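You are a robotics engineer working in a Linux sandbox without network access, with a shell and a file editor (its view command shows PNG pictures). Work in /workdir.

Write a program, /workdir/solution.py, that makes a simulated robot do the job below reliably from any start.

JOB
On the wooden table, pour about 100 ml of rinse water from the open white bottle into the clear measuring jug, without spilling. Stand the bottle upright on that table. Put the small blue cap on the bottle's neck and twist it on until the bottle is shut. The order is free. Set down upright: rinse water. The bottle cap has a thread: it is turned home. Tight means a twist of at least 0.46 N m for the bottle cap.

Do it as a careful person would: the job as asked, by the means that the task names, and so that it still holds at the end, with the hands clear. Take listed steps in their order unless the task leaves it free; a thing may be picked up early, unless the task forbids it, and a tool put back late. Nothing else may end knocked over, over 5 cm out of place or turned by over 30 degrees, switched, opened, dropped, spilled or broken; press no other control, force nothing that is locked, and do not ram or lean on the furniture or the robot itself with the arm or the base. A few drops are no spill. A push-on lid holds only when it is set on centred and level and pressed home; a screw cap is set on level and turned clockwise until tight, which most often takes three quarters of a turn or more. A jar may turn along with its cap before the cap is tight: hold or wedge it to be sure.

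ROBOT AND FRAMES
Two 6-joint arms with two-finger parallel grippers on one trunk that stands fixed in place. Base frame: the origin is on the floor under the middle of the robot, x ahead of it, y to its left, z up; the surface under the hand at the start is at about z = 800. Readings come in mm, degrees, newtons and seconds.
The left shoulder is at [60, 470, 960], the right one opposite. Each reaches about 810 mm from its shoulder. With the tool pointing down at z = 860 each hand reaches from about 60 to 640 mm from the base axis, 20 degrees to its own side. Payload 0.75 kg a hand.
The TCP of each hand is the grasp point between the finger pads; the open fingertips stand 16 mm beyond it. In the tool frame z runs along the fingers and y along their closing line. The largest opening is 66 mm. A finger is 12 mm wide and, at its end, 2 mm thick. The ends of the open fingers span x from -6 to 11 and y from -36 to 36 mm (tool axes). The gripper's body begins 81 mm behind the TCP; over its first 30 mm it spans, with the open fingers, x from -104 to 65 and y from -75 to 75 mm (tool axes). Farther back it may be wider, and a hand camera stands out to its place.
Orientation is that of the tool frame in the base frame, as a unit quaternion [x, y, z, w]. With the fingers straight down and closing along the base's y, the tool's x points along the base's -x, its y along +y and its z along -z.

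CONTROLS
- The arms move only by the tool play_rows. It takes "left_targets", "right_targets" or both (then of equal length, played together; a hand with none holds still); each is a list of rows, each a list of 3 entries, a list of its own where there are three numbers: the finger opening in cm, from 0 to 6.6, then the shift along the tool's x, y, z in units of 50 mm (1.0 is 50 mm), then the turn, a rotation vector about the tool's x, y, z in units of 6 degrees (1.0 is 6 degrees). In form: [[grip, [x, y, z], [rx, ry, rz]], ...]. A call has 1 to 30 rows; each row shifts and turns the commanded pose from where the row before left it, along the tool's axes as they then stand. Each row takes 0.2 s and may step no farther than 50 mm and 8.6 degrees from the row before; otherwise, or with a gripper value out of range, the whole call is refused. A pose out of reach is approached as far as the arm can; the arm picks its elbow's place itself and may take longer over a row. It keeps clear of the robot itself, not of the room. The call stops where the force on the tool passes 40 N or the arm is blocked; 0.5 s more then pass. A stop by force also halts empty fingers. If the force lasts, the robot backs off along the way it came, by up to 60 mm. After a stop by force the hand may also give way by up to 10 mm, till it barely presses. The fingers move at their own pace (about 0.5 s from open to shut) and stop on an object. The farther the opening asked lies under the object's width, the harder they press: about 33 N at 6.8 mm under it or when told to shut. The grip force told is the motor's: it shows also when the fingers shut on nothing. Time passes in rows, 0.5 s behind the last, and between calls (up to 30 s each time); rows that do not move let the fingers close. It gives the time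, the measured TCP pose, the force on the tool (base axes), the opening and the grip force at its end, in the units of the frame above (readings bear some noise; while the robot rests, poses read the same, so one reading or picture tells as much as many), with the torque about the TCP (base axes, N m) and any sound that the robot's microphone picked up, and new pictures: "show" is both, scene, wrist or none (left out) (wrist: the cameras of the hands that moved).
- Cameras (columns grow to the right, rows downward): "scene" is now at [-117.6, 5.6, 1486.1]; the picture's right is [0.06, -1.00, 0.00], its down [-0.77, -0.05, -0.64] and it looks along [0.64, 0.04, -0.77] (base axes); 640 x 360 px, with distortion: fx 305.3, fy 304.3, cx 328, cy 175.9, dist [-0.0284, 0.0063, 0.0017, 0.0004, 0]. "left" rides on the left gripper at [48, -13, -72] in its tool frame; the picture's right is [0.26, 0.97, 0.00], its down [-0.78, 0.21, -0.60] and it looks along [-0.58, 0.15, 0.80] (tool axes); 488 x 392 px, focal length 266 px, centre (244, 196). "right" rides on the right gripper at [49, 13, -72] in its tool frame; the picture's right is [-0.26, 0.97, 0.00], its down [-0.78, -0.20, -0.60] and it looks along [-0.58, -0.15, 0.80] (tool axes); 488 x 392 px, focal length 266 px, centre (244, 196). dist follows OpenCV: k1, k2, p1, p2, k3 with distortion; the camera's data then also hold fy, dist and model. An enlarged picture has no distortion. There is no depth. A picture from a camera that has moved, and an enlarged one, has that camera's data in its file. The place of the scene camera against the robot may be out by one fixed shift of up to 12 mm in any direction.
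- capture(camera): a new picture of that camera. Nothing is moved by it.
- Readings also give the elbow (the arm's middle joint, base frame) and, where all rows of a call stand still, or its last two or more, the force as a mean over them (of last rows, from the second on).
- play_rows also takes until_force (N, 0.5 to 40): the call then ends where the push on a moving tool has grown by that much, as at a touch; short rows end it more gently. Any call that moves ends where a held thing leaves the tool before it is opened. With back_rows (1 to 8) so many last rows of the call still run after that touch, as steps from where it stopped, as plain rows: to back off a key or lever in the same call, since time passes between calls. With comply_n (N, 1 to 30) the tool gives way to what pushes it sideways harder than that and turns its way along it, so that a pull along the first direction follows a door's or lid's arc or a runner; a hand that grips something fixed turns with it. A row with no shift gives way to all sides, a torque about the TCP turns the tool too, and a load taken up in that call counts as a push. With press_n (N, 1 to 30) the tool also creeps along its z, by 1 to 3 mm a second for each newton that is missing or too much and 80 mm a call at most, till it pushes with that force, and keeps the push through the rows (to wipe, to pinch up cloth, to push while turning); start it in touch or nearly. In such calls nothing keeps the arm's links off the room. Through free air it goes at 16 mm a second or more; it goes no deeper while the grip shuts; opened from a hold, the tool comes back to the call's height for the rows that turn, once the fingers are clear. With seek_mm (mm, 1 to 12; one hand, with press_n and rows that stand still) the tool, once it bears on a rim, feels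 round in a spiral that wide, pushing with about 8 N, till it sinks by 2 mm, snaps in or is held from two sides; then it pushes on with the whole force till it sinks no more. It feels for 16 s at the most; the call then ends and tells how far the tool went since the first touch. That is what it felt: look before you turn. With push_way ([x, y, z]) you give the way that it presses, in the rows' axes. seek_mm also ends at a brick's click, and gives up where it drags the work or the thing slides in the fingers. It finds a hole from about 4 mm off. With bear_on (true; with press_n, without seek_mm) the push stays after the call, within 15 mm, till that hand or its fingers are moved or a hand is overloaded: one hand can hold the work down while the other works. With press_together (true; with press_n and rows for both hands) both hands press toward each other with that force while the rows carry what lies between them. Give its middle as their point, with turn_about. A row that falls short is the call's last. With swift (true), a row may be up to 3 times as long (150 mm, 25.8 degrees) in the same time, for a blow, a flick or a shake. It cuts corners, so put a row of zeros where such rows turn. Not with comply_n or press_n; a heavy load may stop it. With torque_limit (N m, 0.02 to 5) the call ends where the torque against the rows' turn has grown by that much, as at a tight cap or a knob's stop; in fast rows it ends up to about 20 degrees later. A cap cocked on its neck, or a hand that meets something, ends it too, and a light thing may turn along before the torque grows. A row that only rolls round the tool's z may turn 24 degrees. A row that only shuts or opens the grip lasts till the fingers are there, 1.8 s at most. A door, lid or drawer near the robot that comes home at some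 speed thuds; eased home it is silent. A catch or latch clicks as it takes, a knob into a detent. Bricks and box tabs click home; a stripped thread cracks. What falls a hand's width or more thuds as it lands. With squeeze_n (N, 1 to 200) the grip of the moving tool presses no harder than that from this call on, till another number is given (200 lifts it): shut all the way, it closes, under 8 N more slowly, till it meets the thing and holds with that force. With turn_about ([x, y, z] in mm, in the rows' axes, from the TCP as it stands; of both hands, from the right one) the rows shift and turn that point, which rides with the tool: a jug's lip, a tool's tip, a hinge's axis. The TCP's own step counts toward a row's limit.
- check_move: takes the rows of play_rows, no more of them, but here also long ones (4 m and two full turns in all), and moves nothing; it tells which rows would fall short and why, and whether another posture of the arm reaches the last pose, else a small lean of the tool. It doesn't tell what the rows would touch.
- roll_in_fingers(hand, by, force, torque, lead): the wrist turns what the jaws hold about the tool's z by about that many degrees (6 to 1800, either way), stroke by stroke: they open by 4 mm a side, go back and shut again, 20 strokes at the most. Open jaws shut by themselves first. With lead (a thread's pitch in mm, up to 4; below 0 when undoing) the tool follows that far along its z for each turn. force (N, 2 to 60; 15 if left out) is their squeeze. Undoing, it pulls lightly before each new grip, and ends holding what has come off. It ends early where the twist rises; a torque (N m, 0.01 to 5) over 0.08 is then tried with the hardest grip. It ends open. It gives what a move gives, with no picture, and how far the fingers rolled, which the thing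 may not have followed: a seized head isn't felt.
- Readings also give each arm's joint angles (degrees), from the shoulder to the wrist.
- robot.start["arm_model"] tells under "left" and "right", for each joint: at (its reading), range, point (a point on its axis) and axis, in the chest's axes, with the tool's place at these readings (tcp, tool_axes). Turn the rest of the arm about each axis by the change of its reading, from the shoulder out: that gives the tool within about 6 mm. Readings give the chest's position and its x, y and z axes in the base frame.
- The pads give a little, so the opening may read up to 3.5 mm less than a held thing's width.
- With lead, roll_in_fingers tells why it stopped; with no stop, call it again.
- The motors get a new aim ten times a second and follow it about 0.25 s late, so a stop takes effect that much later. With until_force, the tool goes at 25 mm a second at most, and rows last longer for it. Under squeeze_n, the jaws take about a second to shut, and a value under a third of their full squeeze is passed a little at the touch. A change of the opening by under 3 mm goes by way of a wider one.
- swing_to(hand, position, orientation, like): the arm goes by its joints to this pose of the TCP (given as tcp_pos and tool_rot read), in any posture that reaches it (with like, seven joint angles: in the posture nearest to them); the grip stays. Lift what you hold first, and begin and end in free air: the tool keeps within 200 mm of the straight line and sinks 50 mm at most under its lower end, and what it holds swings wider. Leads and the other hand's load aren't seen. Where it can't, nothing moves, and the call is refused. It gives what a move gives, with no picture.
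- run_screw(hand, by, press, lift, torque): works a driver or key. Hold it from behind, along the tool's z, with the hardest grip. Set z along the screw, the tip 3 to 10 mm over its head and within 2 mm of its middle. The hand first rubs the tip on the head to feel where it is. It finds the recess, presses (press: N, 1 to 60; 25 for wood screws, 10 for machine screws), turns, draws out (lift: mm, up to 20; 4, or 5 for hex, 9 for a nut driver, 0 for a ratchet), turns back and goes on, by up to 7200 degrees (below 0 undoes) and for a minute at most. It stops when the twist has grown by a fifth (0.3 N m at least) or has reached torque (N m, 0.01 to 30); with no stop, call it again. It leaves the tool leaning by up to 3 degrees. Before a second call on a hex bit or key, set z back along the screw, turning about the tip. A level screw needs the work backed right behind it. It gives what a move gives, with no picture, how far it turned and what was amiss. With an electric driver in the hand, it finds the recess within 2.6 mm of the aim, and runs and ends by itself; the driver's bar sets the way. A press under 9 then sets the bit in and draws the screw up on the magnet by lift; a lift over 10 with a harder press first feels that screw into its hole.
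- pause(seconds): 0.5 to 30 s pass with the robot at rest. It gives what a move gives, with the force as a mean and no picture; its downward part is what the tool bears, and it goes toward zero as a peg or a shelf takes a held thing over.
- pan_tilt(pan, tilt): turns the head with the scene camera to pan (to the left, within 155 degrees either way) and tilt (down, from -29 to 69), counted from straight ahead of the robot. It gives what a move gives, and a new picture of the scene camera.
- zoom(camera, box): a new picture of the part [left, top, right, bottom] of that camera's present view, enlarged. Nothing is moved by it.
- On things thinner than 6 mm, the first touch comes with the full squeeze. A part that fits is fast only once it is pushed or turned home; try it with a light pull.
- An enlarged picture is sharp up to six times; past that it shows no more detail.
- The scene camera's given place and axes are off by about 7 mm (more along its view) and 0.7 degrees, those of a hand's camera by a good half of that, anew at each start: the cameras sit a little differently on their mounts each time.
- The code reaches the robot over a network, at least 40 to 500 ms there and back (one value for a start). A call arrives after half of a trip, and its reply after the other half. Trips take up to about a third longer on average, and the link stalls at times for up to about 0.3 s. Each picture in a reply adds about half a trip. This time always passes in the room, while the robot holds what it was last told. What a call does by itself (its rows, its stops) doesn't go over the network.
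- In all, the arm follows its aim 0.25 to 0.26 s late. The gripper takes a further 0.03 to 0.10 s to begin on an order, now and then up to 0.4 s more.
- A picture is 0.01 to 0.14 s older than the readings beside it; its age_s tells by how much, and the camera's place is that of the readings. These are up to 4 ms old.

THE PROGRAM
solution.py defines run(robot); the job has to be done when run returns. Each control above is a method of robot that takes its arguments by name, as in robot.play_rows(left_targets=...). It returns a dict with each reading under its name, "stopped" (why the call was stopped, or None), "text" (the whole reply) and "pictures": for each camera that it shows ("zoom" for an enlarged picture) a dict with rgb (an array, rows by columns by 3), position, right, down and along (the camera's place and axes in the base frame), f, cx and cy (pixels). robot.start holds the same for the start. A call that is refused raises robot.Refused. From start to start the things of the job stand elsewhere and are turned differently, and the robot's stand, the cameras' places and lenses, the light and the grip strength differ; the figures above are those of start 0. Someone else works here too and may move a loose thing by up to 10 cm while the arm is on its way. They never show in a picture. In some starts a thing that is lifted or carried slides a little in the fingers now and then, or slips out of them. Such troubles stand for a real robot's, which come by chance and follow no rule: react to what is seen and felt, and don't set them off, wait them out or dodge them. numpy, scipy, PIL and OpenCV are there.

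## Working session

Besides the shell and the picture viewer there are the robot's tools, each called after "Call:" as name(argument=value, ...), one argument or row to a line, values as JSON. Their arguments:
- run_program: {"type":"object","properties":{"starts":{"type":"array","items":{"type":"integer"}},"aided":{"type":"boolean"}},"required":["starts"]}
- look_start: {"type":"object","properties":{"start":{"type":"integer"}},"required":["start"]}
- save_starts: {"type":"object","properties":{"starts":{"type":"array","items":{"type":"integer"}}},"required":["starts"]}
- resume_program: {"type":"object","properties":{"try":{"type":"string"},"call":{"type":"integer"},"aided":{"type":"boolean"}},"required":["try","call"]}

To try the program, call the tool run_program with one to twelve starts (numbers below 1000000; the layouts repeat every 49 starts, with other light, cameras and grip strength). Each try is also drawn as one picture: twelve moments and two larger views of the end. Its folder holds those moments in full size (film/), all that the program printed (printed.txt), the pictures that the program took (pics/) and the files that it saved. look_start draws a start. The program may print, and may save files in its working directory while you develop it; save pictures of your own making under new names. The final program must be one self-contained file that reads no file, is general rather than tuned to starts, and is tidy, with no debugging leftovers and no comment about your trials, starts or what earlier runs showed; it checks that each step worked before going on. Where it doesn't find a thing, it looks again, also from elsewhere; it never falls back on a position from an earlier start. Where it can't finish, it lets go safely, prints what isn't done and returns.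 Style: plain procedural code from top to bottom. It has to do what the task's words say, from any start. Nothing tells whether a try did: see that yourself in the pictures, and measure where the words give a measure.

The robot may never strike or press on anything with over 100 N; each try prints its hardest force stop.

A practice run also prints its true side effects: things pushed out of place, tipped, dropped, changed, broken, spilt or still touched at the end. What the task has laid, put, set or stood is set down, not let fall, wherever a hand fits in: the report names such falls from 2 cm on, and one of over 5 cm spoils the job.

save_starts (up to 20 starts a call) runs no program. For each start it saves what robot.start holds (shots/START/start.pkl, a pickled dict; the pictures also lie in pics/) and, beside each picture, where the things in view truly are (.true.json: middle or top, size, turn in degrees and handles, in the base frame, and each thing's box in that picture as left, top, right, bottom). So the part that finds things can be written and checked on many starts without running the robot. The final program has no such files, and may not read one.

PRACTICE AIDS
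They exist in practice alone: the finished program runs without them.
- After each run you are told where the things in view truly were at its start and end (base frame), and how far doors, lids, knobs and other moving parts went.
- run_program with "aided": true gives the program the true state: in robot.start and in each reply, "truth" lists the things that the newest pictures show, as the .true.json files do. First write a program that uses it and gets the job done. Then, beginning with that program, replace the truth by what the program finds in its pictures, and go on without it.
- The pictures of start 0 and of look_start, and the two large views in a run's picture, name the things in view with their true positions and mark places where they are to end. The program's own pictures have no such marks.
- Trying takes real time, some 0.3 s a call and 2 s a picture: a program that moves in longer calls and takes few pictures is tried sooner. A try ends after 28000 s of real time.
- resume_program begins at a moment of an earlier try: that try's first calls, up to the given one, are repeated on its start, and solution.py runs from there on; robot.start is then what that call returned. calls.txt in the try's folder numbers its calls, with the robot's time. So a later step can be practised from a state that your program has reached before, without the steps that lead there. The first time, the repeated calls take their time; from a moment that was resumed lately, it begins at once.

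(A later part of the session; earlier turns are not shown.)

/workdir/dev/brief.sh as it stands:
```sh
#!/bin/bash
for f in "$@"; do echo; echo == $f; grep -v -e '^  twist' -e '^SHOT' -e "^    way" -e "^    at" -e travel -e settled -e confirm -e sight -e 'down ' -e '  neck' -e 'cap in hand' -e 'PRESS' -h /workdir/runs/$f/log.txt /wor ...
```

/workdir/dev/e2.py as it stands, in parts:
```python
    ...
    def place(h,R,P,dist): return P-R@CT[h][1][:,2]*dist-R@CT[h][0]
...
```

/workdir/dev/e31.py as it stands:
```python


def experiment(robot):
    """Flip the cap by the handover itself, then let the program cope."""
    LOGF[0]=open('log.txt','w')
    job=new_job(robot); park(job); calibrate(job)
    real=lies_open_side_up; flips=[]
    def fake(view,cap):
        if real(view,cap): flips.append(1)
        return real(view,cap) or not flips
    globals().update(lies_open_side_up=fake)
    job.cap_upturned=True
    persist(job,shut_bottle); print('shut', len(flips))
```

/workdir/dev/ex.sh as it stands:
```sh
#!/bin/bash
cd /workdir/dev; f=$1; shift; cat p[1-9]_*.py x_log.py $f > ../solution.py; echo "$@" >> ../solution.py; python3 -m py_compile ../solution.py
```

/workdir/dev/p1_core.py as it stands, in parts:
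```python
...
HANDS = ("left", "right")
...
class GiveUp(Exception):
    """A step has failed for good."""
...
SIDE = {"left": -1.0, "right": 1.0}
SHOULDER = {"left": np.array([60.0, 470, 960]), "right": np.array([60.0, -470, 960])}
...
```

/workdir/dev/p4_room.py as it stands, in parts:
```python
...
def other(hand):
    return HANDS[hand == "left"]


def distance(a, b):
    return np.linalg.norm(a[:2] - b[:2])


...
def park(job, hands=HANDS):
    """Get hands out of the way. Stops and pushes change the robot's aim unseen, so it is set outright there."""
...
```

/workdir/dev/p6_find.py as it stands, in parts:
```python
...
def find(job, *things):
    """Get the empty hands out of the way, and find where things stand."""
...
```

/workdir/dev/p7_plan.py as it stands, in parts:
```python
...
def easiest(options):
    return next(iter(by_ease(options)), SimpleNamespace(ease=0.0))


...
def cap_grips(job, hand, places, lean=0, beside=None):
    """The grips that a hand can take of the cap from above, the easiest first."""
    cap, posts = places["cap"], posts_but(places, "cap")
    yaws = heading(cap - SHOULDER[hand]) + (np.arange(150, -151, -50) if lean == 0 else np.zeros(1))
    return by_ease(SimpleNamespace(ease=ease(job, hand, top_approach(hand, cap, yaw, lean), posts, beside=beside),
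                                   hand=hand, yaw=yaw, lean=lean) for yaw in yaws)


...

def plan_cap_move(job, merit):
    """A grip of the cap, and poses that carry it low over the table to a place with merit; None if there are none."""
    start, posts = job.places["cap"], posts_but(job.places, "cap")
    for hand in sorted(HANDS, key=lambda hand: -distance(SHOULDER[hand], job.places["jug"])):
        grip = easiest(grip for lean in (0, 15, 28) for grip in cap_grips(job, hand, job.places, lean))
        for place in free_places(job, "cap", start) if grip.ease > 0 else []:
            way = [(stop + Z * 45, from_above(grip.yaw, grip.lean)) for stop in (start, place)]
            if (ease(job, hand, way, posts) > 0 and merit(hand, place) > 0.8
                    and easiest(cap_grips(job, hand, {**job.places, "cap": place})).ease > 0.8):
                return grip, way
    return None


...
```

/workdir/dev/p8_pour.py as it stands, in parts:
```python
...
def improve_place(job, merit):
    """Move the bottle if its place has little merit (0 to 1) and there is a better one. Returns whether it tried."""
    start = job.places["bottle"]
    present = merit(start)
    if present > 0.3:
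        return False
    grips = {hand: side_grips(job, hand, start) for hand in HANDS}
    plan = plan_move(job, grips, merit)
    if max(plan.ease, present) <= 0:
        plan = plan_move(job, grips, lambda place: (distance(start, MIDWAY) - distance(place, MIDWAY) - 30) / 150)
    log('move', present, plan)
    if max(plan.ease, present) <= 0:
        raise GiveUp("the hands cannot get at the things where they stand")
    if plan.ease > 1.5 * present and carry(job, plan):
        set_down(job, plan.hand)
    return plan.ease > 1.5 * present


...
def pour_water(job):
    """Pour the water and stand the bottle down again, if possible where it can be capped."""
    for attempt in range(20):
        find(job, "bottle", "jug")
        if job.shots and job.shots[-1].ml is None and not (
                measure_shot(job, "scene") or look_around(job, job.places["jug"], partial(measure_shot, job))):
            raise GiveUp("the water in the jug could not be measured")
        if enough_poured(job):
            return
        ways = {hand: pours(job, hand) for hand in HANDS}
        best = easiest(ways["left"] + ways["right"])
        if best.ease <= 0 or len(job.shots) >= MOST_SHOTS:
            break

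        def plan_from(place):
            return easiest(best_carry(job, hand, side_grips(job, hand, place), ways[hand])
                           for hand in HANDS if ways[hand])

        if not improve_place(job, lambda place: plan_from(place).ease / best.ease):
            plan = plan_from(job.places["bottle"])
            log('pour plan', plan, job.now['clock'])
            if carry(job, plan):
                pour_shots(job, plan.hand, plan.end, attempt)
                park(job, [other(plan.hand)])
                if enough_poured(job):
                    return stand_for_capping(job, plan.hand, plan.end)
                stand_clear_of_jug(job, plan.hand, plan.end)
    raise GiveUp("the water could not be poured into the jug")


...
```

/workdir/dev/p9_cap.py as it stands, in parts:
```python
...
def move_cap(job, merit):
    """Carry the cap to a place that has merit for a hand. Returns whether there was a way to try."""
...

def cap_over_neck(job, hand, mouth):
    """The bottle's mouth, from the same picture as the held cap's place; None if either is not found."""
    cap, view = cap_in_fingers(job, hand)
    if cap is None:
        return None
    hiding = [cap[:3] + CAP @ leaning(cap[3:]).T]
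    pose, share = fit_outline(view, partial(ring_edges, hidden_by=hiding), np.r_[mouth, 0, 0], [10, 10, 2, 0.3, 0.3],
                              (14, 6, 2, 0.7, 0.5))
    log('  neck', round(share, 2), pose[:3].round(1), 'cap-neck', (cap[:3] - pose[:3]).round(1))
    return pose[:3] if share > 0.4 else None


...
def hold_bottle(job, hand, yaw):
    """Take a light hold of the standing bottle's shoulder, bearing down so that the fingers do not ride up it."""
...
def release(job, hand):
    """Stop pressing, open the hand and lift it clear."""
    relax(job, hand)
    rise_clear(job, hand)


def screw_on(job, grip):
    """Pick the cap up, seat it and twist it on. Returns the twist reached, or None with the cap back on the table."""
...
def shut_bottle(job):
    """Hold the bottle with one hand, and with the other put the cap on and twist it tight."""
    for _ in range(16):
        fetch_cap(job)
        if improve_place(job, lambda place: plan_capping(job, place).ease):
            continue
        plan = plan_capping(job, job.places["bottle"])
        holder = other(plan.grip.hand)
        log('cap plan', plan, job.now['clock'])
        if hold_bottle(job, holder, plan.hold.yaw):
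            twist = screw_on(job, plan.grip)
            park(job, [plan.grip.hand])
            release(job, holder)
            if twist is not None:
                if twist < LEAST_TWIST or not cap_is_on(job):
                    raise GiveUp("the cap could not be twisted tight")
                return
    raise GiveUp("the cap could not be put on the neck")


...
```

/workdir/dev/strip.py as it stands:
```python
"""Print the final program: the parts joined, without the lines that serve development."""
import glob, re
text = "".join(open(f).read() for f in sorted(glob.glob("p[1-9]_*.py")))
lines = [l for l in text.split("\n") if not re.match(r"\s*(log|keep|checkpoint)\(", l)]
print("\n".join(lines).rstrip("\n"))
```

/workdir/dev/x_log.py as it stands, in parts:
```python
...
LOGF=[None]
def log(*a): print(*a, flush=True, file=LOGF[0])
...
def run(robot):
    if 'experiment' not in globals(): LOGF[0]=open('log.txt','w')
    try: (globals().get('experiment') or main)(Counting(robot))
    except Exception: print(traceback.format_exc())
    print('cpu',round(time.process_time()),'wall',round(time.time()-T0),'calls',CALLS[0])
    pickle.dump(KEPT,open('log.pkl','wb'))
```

```bash
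cd /workdir; ls -la --time-style=full-iso dev/p*_*.py dev/mock*.py solution.py; ls runs | tail -5; ls runs/064_start0 runs/062_start91; ls shots | wc -l; grep -n '^def ' dev/p9_cap.py dev/p7_plan.py | cut -d'(' -f1 | paste -s; nproc
```

```text
-rw-r--r-- 1 agent agent  7225 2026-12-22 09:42:16.482794503 +0000 dev/mock.py
-rw-r--r-- 1 agent agent  1305 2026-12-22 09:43:48.713557455 +0000 dev/mock2.py
-rw-r--r-- 1 agent agent 11232 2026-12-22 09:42:16.476074213 +0000 dev/p1_core.py
-rw-r--r-- 1 agent agent  8262 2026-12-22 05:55:19.777740156 +0000 dev/p2_view.py
-rw-r--r-- 1 agent agent  7370 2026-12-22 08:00:06.892386573 +0000 dev/p3_shapes.py
-rw-r--r-- 1 agent agent  6695 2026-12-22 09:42:16.474539397 +0000 dev/p4_room.py
-rw-r--r-- 1 agent agent  8545 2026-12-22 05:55:19.779918056 +0000 dev/p5_calib.py
-rw-r--r-- 1 agent agent  5427 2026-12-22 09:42:16.473020418 +0000 dev/p6_find.py
-rw-r--r-- 1 agent agent 10648 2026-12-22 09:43:48.707274852 +0000 dev/p7_plan.py
-rw-r--r-- 1 agent agent 14208 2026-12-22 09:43:48.708728720 +0000 dev/p8_pour.py
-rw-r--r-- 1 agent agent 16935 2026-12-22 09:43:48.708491361 +0000 dev/p9_cap.py
-rw-r--r-- 1 agent agent 91777 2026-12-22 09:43:48.726529791 +0000 solution.py
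064_start2
064_start42
064_start7
065_start0
065_start1
runs/062_start91:
calibrated.pkl
calls.txt
film.png
log.txt
poured.pkl
printed.txt
seated.pkl
solution.py

runs/064_start0:
calls.txt
film.png
log.txt
printed.txt
solution.py
60
dev/p9_cap.py:13:def cap_in_fingers	dev/p9_cap.py:31:def grips_cap	dev/p9_cap.py:38:def close_on_cap	dev/p9_cap.py:64:def lift_off	dev/p9_cap.py:80:def lay_cap	dev/p9_cap.py:98:def turn_cap_over	dev/p9_cap.py:124:def move_cap	dev/p9_cap.py:137:def fetch_cap	dev/p9_cap.py:153:def cap_over_neck	dev/p9_cap.py:165:def grip_anew	dev/p9_cap.py:176:def seat_cap	dev/p9_cap.py:202:def twist_of	dev/p9_cap.py:207:def twist_tight	dev/p9_cap.py:225:def hold_bottle	dev/p9_cap.py:240:def release	dev/p9_cap.py:246:def screw_on	dev/p9_cap.py:274:def cap_is_on	dev/p9_cap.py:290:def shut_bottle	dev/p9_cap.py:312:def new_job	dev/p9_cap.py:319:def let_go	dev/p9_cap.py:332:def persist	dev/p9_cap.py:343:def run	dev/p7_plan.py:22:def side_approach	dev/p7_plan.py:28:def top_approach	dev/p7_plan.py:35:def carry_pose	dev/p7_plan.py:41:def pour_poses	dev/p7_plan.py:50:def strength	dev/p7_plan.py:56:def by_ease	dev/p7_plan.py:60:def easiest	dev/p7_plan.py:64:def yaws_for	dev/p7_plan.py:68:def side_grips	dev/p7_plan.py:75:def is_free	dev/p7_plan.py:81:def free_places	dev/p7_plan.py:87:def best_watcher	dev/p7_plan.py:98:def pours	dev/p7_plan.py:117:def best_carry	dev/p7_plan.py:135:def plan_move	dev/p7_plan.py:154:def cap_grips	dev/p7_plan.py:162:def cap_merit	dev/p7_plan.py:167:def tipping_pose	dev/p7_plan.py:172:def tipping_grip	dev/p7_plan.py:180:def plan_cap_move	dev/p7_plan.py:193:def plan_capping
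2
```

```bash
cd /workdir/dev
python3 - <<'E'
def sub(f,a,b,n=1):
    s=open(f).read(); assert s.count(a)==n,(f,a,s.count(a)); open(f,'w').write(s.replace(a,b))
sub('x_log.py','''    if 'experiment' not in globals(): LOGF[0]=open('log.txt','w')
''','''    if 'truth' not in robot.start: globals().pop('experiment',None)
    if 'experiment' not in globals(): LOGF[0]=open('log.txt','w')
''')
sub('p8_pour.py','''    if max(plan.ease, present) <= 0:
        raise GiveUp("the hands cannot get at the things where they stand")
''','')
sub('p8_pour.py','''            log('pour plan', plan, job.now['clock'])
''','''            log('pour plan', plan, job.now['clock'])
            if plan.ease <= 0:
                raise GiveUp("no hand can bring the bottle to the jug")
''')
sub('p7_plan.py','''def plan_cap_move(job, merit):''','''def any_cap_grip(job, hand, places):
    return easiest(grip for lean in (0, 15, 28) for grip in cap_grips(job, hand, places, lean))


def by_room(job):
    """The hands, the one that is farther from the jug first."""
    return sorted(HANDS, key=lambda hand: -distance(SHOULDER[hand], job.places["jug"]))


def plan_cap_move(job, merit):''')
sub('p7_plan.py','''    for hand in sorted(HANDS, key=lambda hand: -distance(SHOULDER[hand], job.places["jug"])):
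        grip = easiest(grip for lean in (0, 15, 28) for grip in cap_grips(job, hand, job.places, lean))
''','''    for hand in by_room(job):
        grip = any_cap_grip(job, hand, job.places)
''')
sub('p9_cap.py','''def cap_over_neck(''','''def clear_cap_away(job):
    """Carry a cap that lies where the bottle is needed far out to the side, moving the bottle off it first."""
    for _ in range(4):
        if improve_place(job, lambda place: any_cap_grip(job, by_room(job)[0], {**job.places, "bottle": place}).ease):
            find(job, "bottle", "cap")
        elif move_cap(job, lambda hand, place: -SIDE[hand] * place[1] / 390):
            return
    raise GiveUp("the hands cannot get at both the cap and the bottle")


def cap_over_neck(''')
sub('p9_cap.py','''        holder = other(plan.grip.hand)
        log('cap plan', plan, job.now['clock'])
        if hold_bottle(job, holder, plan.hold.yaw):
            twist = screw_on(job, plan.grip)
            park(job, [plan.grip.hand])
            release(job, holder)
''','''        log('cap plan', plan, job.now['clock'])
        if plan.ease <= 0:
            clear_cap_away(job)
        elif hold_bottle(job, other(plan.grip.hand), plan.hold.yaw):
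            twist = screw_on(job, plan.grip)
            park(job, [plan.grip.hand])
            release(job, other(plan.grip.hand))
''')
E
./ex.sh e31.py ""; (timeout 560 python3 mock2.py 3 5 7 8 13 15 > /tmp/a.txt 2>&1 & timeout 560 python3 mock2.py 17 18 21 25 31 > /tmp/b.txt 2>&1; wait); cat /tmp/a.txt /tmp/b.txt
```

```text
3 ok bottle [325.  80.] cap [405. 128.] jug [ 444. -259.] | t 256 cpu 24 gap 23 arms grips 4 2 []
5 the hands cannot get at both t bottle [285. 194.] cap [344.  31.] jug [338. -58.] | t 36 cpu 36 gap 61 jug grips 1 0 []
7 the hands cannot get at both t bottle [425. 160.] cap [440.  70.] jug [ 608. -114.] | t 68 cpu 25 gap 11 bottle grips 2 1 []
8 ok bottle [375. 120.] cap [454.  36.] jug [ 517. -237.] | t 260 cpu 17 gap 23 arms grips 4 2 []
13 ok bottle [365. 120.] cap [484. -15.] jug [ 439. -200.] | t 246 cpu 15 gap 22 bottle grips 4 2 []
15 the hands cannot get at both t bottle [395. 160.] cap [334.  -3.] jug [ 395. -113.] | t 36 cpu 49 gap 51 jug grips 2 0 []
17 the hands cannot get at both t bottle [333.  88.] cap [379.  20.] jug [ 407. -183.] | t 68 cpu 19 gap 87 bottle grips 2 0 []
18 ok bottle [425. 160.] cap [411. 230.] jug [ 572. -142.] | t 205 cpu 13 gap 19 bottle grips 3 3 []
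21 the hands cannot get at both t bottle [315.  80.] cap [343. -62.] jug [ 479. -130.] | t 41 cpu 43 gap 27 jug grips 2 0 []
25 ok bottle [375. 160.] cap [407. 211.] jug [464. -44.] | t 243 cpu 11 gap 23 arms grips 4 2 []
31 ok bottle [375. 120.] cap [432.  80.] jug [ 679. -266.] | t 244 cpu 19 gap 23 arms grips 4 2 []
```

Call:
run_program(
  starts=[0,1,2,7,18,42],
  aided=true,
)

```text
start 0: the program ran to its end; ended at 571 s after 375 calls; force stops 0; side effects: none; picture: runs/066_start0/film.png
truly, at the start (base frame, mm): rinse water bottle middle [464.0, 37.0, 894.0], turned -25.0 degrees; measuring jug middle [719.0, -169.0, 872.0], turned -81.0 degrees; ring stand top [850.0, 50.0, 800.0], turned -90.0 degrees; bottle cap middle [420.0, 180.0, 808.0], turned -90.0 degrees
truly, at the end (base frame, mm): rinse water bottle middle [311.0, 79.0, 894.0], turned -26.0 degrees; measuring jug middle [719.0, -169.0, 872.0], turned -81.0 degrees; ring stand top [850.0, 50.0, 800.0], turned -90.0 degrees; bottle cap middle [311.0, 79.0, 984.0], turned -15.0 degrees
shut 3
cpu 23 wall 1177 calls 375

start 1: the program ran to its end; ended at 559 s after 384 calls; force stops 0; side effects: none; picture: runs/066_start1/film.png
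truly, at the start (base frame, mm): rinse water bottle middle [568.0, 61.0, 894.0], turned 11.0 degrees; measuring jug middle [705.0, -197.0, 872.0], turned 45.0 degrees; ring stand top [900.0, 50.0, 800.0], turned -90.0 degrees; bottle cap middle [470.0, 180.0, 808.0], turned -90.0 degrees
truly, at the end (base frame, mm): rinse water bottle middle [359.0, 126.0, 894.0], turned 5.0 degrees; measuring jug middle [705.0, -197.0, 872.0], turned 45.0 degrees; ring stand top [900.0, 50.0, 800.0], turned -90.0 degrees; bottle cap middle [359.0, 126.0, 984.0], turned 4.0 degrees
shut 3
cpu 24 wall 1188 calls 384

start 2: the program ran to its end; ended at 527 s after 337 calls; force stops 0; side effects: none; picture: runs/066_start2/film.png
truly, at the start (base frame, mm): rinse water bottle middle [347.0, 49.0, 894.0], turned 135.0 degrees; measuring jug middle [423.0, -134.0, 872.0], turned 52.0 degrees; ring stand top [950.0, 150.0, 800.0], turned -90.0 degrees
truly, at the end (base frame, mm): rinse water bottle middle [375.0, 126.0, 894.0], turned 123.0 degrees; measuring jug middle [423.0, -134.0, 872.0], turned 52.0 degrees; ring stand top [950.0, 150.0, 800.0], turned -90.0 degrees; bottle cap middle [375.0, 126.0, 984.0], turned 27.0 degrees
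shut 2
cpu 21 wall 1178 calls 337

start 7: the program ran to its end; ended at 575 s after 403 calls; force stops 0; side effects: none; picture: runs/066_start7/film.png
truly, at the start (base frame, mm): rinse water bottle middle [581.0, 84.0, 894.0], turned -117.0 degrees; measuring jug middle [610.0, -126.0, 872.0], turned -81.0 degrees; ring stand top [1000.0, 100.0, 800.0], turned -90.0 degrees
truly, at the end (base frame, mm): rinse water bottle middle [413.0, 165.0, 894.0], turned -111.0 degrees; measuring jug middle [610.0, -126.0, 872.0], turned -81.0 degrees; ring stand top [1000.0, 100.0, 800.0], turned -90.0 degrees; bottle cap middle [413.0, 165.0, 984.0], turned -10.0 degrees
shut 3
cpu 28 wall 1190 calls 403

start 18: the program ran to its end; ended at 2729 s after 1766 calls; force stops 0; side effects: none; picture: runs/066_start18/film.png
truly, at the start (base frame, mm): rinse water bottle middle [562.0, 71.0, 894.0], turned -119.0 degrees; measuring jug middle [568.0, -130.0, 872.0], turned 107.0 degrees; ring stand top [1000.0, 50.0, 800.0], turned -90.0 degrees
truly, at the end (base frame, mm): rinse water bottle middle [422.0, 163.0, 894.0], turned -122.0 degrees; measuring jug middle [568.0, -130.0, 872.0], turned 107.0 degrees; ring stand top [1000.0, 50.0, 800.0], turned -90.0 degrees; bottle cap middle [500.0, 235.0, 808.0], turned 34.0 degrees
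Traceback (most recent call last):
  File "solution.py", line 1949, in run
    try: (globals().get('experiment') or main)(Counting(robot))
         ~~~~~~~~~~~~~~~~~~~~~~~~~~~~~~~~~~~~~^^^^^^^^^^^^^^^^^
  File "solution.py", line 1965, in experiment
    persist(job,shut_bottle); print('shut', len(flips))
    ~~~~~~~^^^^^^^^^^^^^^^^^
  File "solution.py", line 1888, in persist
    return step(job)
  File "solution.py", line 1859, in shut_bottle
    raise GiveUp("the cap could not be put on the neck")
<run_path>.GiveUp: the cap could not be put on the neck

cpu 177 wall 4941 calls 1766

start 42: the program ran to its end; ended at 799 s after 429 calls; force stops 0; side effects: none; picture: runs/066_start42/film.png
truly, at the start (base frame, mm): rinse water bottle middle [646.0, 172.0, 894.0], turned 129.0 degrees; measuring jug middle [586.0, -246.0, 872.0], turned -64.0 degrees; ring stand top [950.0, 50.0, 800.0], turned -90.0 degrees; bottle cap middle [520.0, 180.0, 808.0], turned -90.0 degrees
truly, at the end (base frame, mm): rinse water bottle middle [409.0, 164.0, 894.0], turned 102.0 degrees; measuring jug middle [586.0, -246.0, 872.0], turned -64.0 degrees; ring stand top [950.0, 50.0, 800.0], turned -90.0 degrees; bottle cap middle [409.0, 164.0, 984.0], turned -110.0 degrees
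shut 3
cpu 24 wall 1556 calls 429
```

```bash
cd /workdir/dev; f=../runs/066_start18/log.txt; grep -e 'cap plan' -e 'turn over' -e upturned -e 'cap gripped' -e 'on edge' -e tipped -e 'seated?' -e ^move -e ^fetch -e DROP -e STOP -e holding -e twisted -e deeper $f | sed -e 's/namespace//g; s/array//g; s/\([0-9]\.[0-9][0-9]\)[0-9]*/\1/g; s/  */ /g' | head -60 | cut -c1-150; grep -h TEXT ../runs/066_*/log.txt | sed 's/[-0-9.]\+/N/g' | sort | uniq -c | sort -rn | head
```

```text
fetch ((ease=0.93, hand='left', yaw=-29.61, lean=15), ([502.63, 240. , 845. ]))
upturned True
cap gripped 36.3 157.3
turn over (hand='left', yaw=60, lean=-38.0, ease=0.83) 178.9
upturned True
cap gripped 35.4 195.6
 on edge [-1.3 0.5 -2. 0.1 0.4 0.2] 35.4
cap gripped 36.1 216.1
 tipped [-0.6 1.1 -3.1 0.1 0.2 0.1] 36.1
move 0.0 (ease=0.14, hand='left', grip=(ease=1.0, place=([562.93, 70.61, 800. ]), yaw=-78.45), end=(ease=0.14, place=([422.63, 160. , 800. ]), yaw=-80
move 0.0 (ease=0.15, hand='left', grip=(ease=1.0, place=([424.54, 160.02, 800. ]), yaw=-110.37), end=(ease=0.15, place=([422.63, 160. , 800. ]), yaw=-
move 0.0 (ease=0.15, hand='left', grip=(ease=1.0, place=([427.47, 158.19, 800. ]), yaw=-110.31), end=(ease=0.15, place=([422.63, 160. , 800. ]), yaw=-
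move 0.0 (ease=0.15, hand='left', grip=(ease=1.0, place=([427.01, 159.58, 800. ]), yaw=-110.22), end=(ease=0.15, place=([422.63, 160. , 800. ]), yaw=-
move 0.0 (ease=0.15, hand='left', grip=(ease=1.0, place=([425.21, 159.91, 800. ]), yaw=-110.33), end=(ease=0.15, place=([422.63, 160. , 800. ]), yaw=-
move 0.0 (ease=0.15, hand='left', grip=(ease=1.0, place=([424.78, 160.64, 800. ]), yaw=-110.29), end=(ease=0.15, place=([422.63, 160. , 800. ]), yaw=-
DROPPED 490.2
STOPPED left stopped in row 2 (left hand): the held thing left the tool; the commanded pose is now the 491.1 [0.7, -0.1, -0.2] [17. 32.3 95.1 85.2 92.
move 0.0 (ease=0.15, hand='left', grip=(ease=1.0, place=([425.02, 161.47 , 800. ]), yaw=-110.20), end=(ease=0.15, place=([422.63, 160. , 800. ]), yaw=
move 0.0 (ease=0.15, hand='left', grip=(ease=1.0, place=([423.55, 160.11, 800. ]), yaw=-110.44), end=(ease=0.15, place=([422.63, 160. , 800. ]), yaw=-
move 0.0 (ease=0.15, hand='left', grip=(ease=1.0, place=([427.07 , 158.96, 800. ]), yaw=-110.27), end=(ease=0.15, place=([422.63, 160. , 800. ]), yaw=
move 0.0 (ease=0.15, hand='left', grip=(ease=1.0, place=([427.11, 156.57, 800. ]), yaw=-110.48), end=(ease=0.15, place=([422.63, 160. , 800. ]), yaw=-
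move 0.0 (ease=0.15, hand='left', grip=(ease=1.0, place=([425.76, 159.83, 800. ]), yaw=-110.29), end=(ease=0.15, place=([422.63, 160. , 800. ]), yaw=-
move 0.0 (ease=0.15, hand='left', grip=(ease=1.0, place=([426.91, 157.62, 800. ]), yaw=-110.40), end=(ease=0.15, place=([422.63, 160. , 800. ]), yaw=-
move 0.0 (ease=0.15, hand='left', grip=(ease=1.0, place=([427.27, 158.50, 800. ]), yaw=-110.30), end=(ease=0.15, place=([422.63, 160. , 800. ]), yaw=-
move 0.0 (ease=0.15, hand='left', grip=(ease=1.0, place=([425.36, 160.25, 800. ]), yaw=-110.28), end=(ease=0.15, place=([422.63, 160. , 800. ]), yaw=-
move 0.0 (ease=0.15, hand='left', grip=(ease=1.0, place=([424.79, 159.03, 800. ]), yaw=-110.44), end=(ease=0.15, place=([422.63, 160. , 800. ]), yaw=-
move 0.0 (ease=0.15, hand='left', grip=(ease=1.0, place=([429.31, 157.35, 800. ]), yaw=-110.24), end=(ease=0.15, place=([422.63, 160. , 800. ]), yaw=-
move 0.0 (ease=0.15, hand='left', grip=(ease=1.0, place=([428.82, 153.86, 800. ]), yaw=-110.60), end=(ease=0.15, place=([422.63, 160. , 800. ]), yaw=-
move 0.0 (ease=0.15, hand='left', grip=(ease=1.0, place=([427.78, 159.71, 800. ]), yaw=-110.15), end=(ease=0.15, place=([422.63, 160. , 800. ]), yaw=-
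STOPPED left stopped in row 2 (left hand): the held thing left the tool; the commanded pose is now the 1027.4 [-5.7, 1.4, -1.3] [16.9 32. 95.7 84.8 92
DROPPED 1027.4
move 0.0 (ease=0.15, hand='left', grip=(ease=1.0, place=([424.73 , 160.03, 800. ]), yaw=-110.35), end=(ease=0.15, place=([422.63, 160. , 800. ]), yaw=
move 0.0 (ease=0.15, hand='left', grip=(ease=1.0, place=([429.62, 156.30, 800. ]), yaw=-110.32), end=(ease=0.15, place=([422.63, 160. , 800. ]), yaw=-
move 0.00 (ease=0.15, hand='left', grip=(ease=1.0, place=([423.28, 159.70, 800. ]), yaw=-110.50), end=(ease=0.15, place=([422.63, 160. , 800. ]), yaw=
move 0.0 (ease=0.15, hand='left', grip=(ease=1.0, place=([426.60, 160.13, 800. ]), yaw=-110.20), end=(ease=0.15, place=([422.63, 160. , 800. ]), yaw=-
move 0.0 (ease=0.15, hand='left', grip=(ease=1.0, place=([426.39 , 159.22, 800. ]), yaw=-110.30), end=(ease=0.15, place=([422.63, 160. , 800. ]), yaw=
move 0.0 (ease=0.15, hand='left', grip=(ease=1.0, place=([425.69, 160.61, 800. ]), yaw=-110.23), end=(ease=0.15, place=([422.63, 160. , 800. ]), yaw=-
move 0.0 (ease=0.15, hand='left', grip=(ease=1.0, place=([426.48, 159.04, 800. ]), yaw=-110.31), end=(ease=0.15, place=([422.63, 160. , 800. ]), yaw=-
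move 0.0 (ease=0.15, hand='left', grip=(ease=1.0, place=([425.52, 160.01, 800. ]), yaw=-110.29), end=(ease=0.15, place=([422.63, 160. , 800. ]), yaw=-
move 0.0 (ease=0.15, hand='left', grip=(ease=1.0, place=([425.41, 159.93, 800. ]), yaw=-110.31), end=(ease=0.15, place=([422.63, 160. , 800. ]), yaw=-
move 0.0 (ease=0.15, hand='left', grip=(ease=1.0, place=([429.65 , 155.34, 800. ]), yaw=-110.40), end=(ease=0.15, place=([422.63, 160. , 800. ]), yaw=
move 0.0 (ease=0.13, hand='left', grip=(ease=1.0, place=([432.24, 156.91, 800. ]), yaw=-110.06), end=(ease=0.13, place=([422.63, 160. , 800. ]), yaw=-
move 0.0 (ease=0.13, hand='left', grip=(ease=1.0, place=([423.57, 160.31, 800. ]), yaw=-110.42), end=(ease=0.13, place=([422.63, 160. , 800. ]), yaw=-
move 0.0 (ease=0.13, hand='left', grip=(ease=1.0, place=([425.05, 159.74, 800. ]), yaw=-110.36), end=(ease=0.13, place=([422.63, 160. , 800. ]), yaw=-
STOPPED left stopped in row 3 (left hand): the held thing left the tool; the commanded pose is now the 1619.5 [1.3, -0.5, -0.8] [17.1 32.4 95.3 85.1 9
DROPPED 1619.5
move 0.0 (ease=0.13, hand='left', grip=(ease=1.0, place=([425.74, 157.29, 800. ]), yaw=-110.52), end=(ease=0.13, place=([422.63, 160. , 800. ]), yaw=-
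move 0.0 (ease=0.13, hand='left', grip=(ease=1.0, place=([428.67, 158.73, 800. ]), yaw=-110.17), end=(ease=0.13, place=([422.63, 160. , 800. ]), yaw=-
move 0.0 (ease=0.13, hand='left', grip=(ease=1.0, place=([426.48, 157.17, 800. ]), yaw=-110.48), end=(ease=0.13, place=([422.63, 160. , 800. ]), yaw=-
move 0.0 (ease=0.13, hand='left', grip=(ease=1.0, place=([426.60, 161.08, 800. ]), yaw=-110.11), end=(ease=0.13, place=([422.63, 160. , 800. ]), yaw=-
move 0.0 (ease=0.13, hand='left', grip=(ease=1.0, place=([430.29, 155.80, 800. ]), yaw=-110.31), end=(ease=0.13, place=([422.63, 160. , 800. ]), yaw=-
move 0.0 (ease=0.13, hand='left', grip=(ease=1.0, place=([425.66, 159.86 , 800. ]), yaw=-110.30), end=(ease=0.13, place=([422.63, 160. , 800. ]), yaw=
move 0.0 (ease=0.13, hand='left', grip=(ease=1.0, place=([425.56, 160.02, 800. ]), yaw=-110.29), end=(ease=0.13, place=([422.63, 160. , 800. ]), yaw=-
DROPPED 1938.2
STOPPED left stopped in row 1 (left hand): the held thing left the tool; the commanded pose is now the 1939.1 [1.0, -0.1, -0.3] [16.9 32.1 95.5 85.3 9
move 0.0 (ease=0.13, hand='left', grip=(ease=1.0, place=([430.76, 159.58 , 800. ]), yaw=-109.93), end=(ease=0.13, place=([422.63, 160. , 800. ]), yaw=
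move 0.0 (ease=0.13, hand='left', grip=(ease=1.0, place=([425.28, 160.74 , 800. ]), yaw=-110.25), end=(ease=0.13, place=([422.63, 160. , 800. ]), yaw=
move 0.0 (ease=0.13, hand='left', grip=(ease=1.0, place=([429.21, 154.92, 800. ]), yaw=-110.47), end=(ease=0.13, place=([422.63, 160. , 800. ]), yaw=-
move 0.0 (ease=0.13, hand='left', grip=(ease=1.0, place=([429.30, 156.98, 800. ]), yaw=-110.28), end=(ease=0.13, place=([422.63, 160. , 800. ]), yaw=-
move 0.0 (ease=0.12, hand='left', grip=(ease=1.0, place=([429.91, 155.41, 800. ]), yaw=-110.37), end=(ease=0.12, place=([422.63, 160. , 800. ]), yaw=-
```

View /workdir/runs/066_start18/film.png

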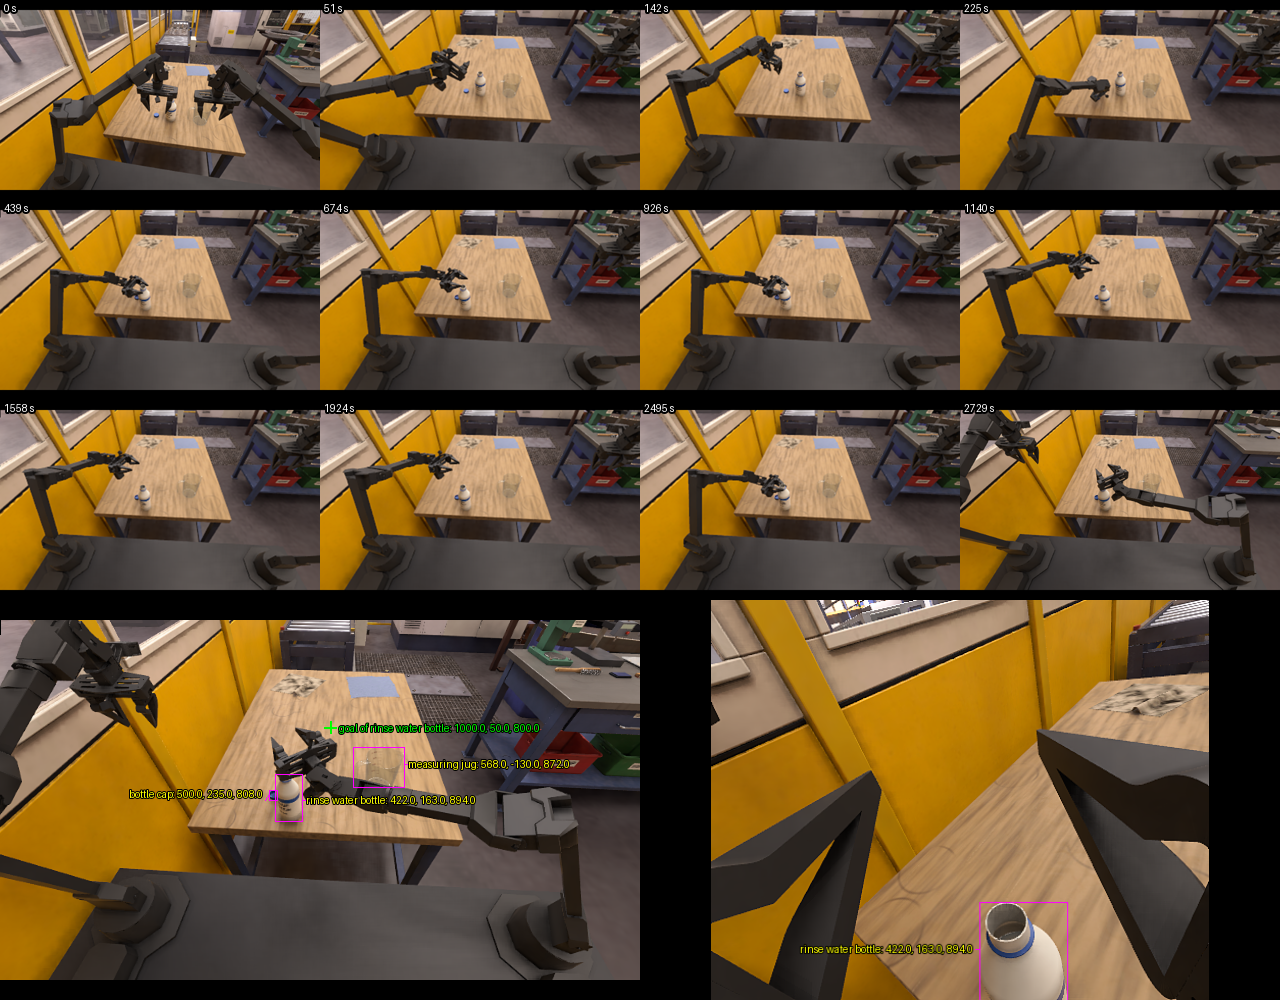

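```bash
cd /workdir; wc -l dev/p*.py; cat dev/build.sh
```

```text
  286 dev/p1_core.py
  173 dev/p2_view.py
  141 dev/p3_shapes.py
  143 dev/p4_room.py
  171 dev/p5_calib.py
  108 dev/p6_find.py
  213 dev/p7_plan.py
  306 dev/p8_pour.py
  372 dev/p9_cap.py
   19 dev/prof.py
 1932 total
#!/bin/bash
# debug build: build.sh ; final build: build.sh final
cd /workdir/dev
if [ "$1" = final ]; then python3 strip.py > ../solution.py; else cat p[1-9]_*.py x_log.py > ../solution.py; fi
python3 -m py_compile ../solution.py && (python3 -m pyflakes ../solution.py 2>/dev/null; wc -l ../solution.py)
```

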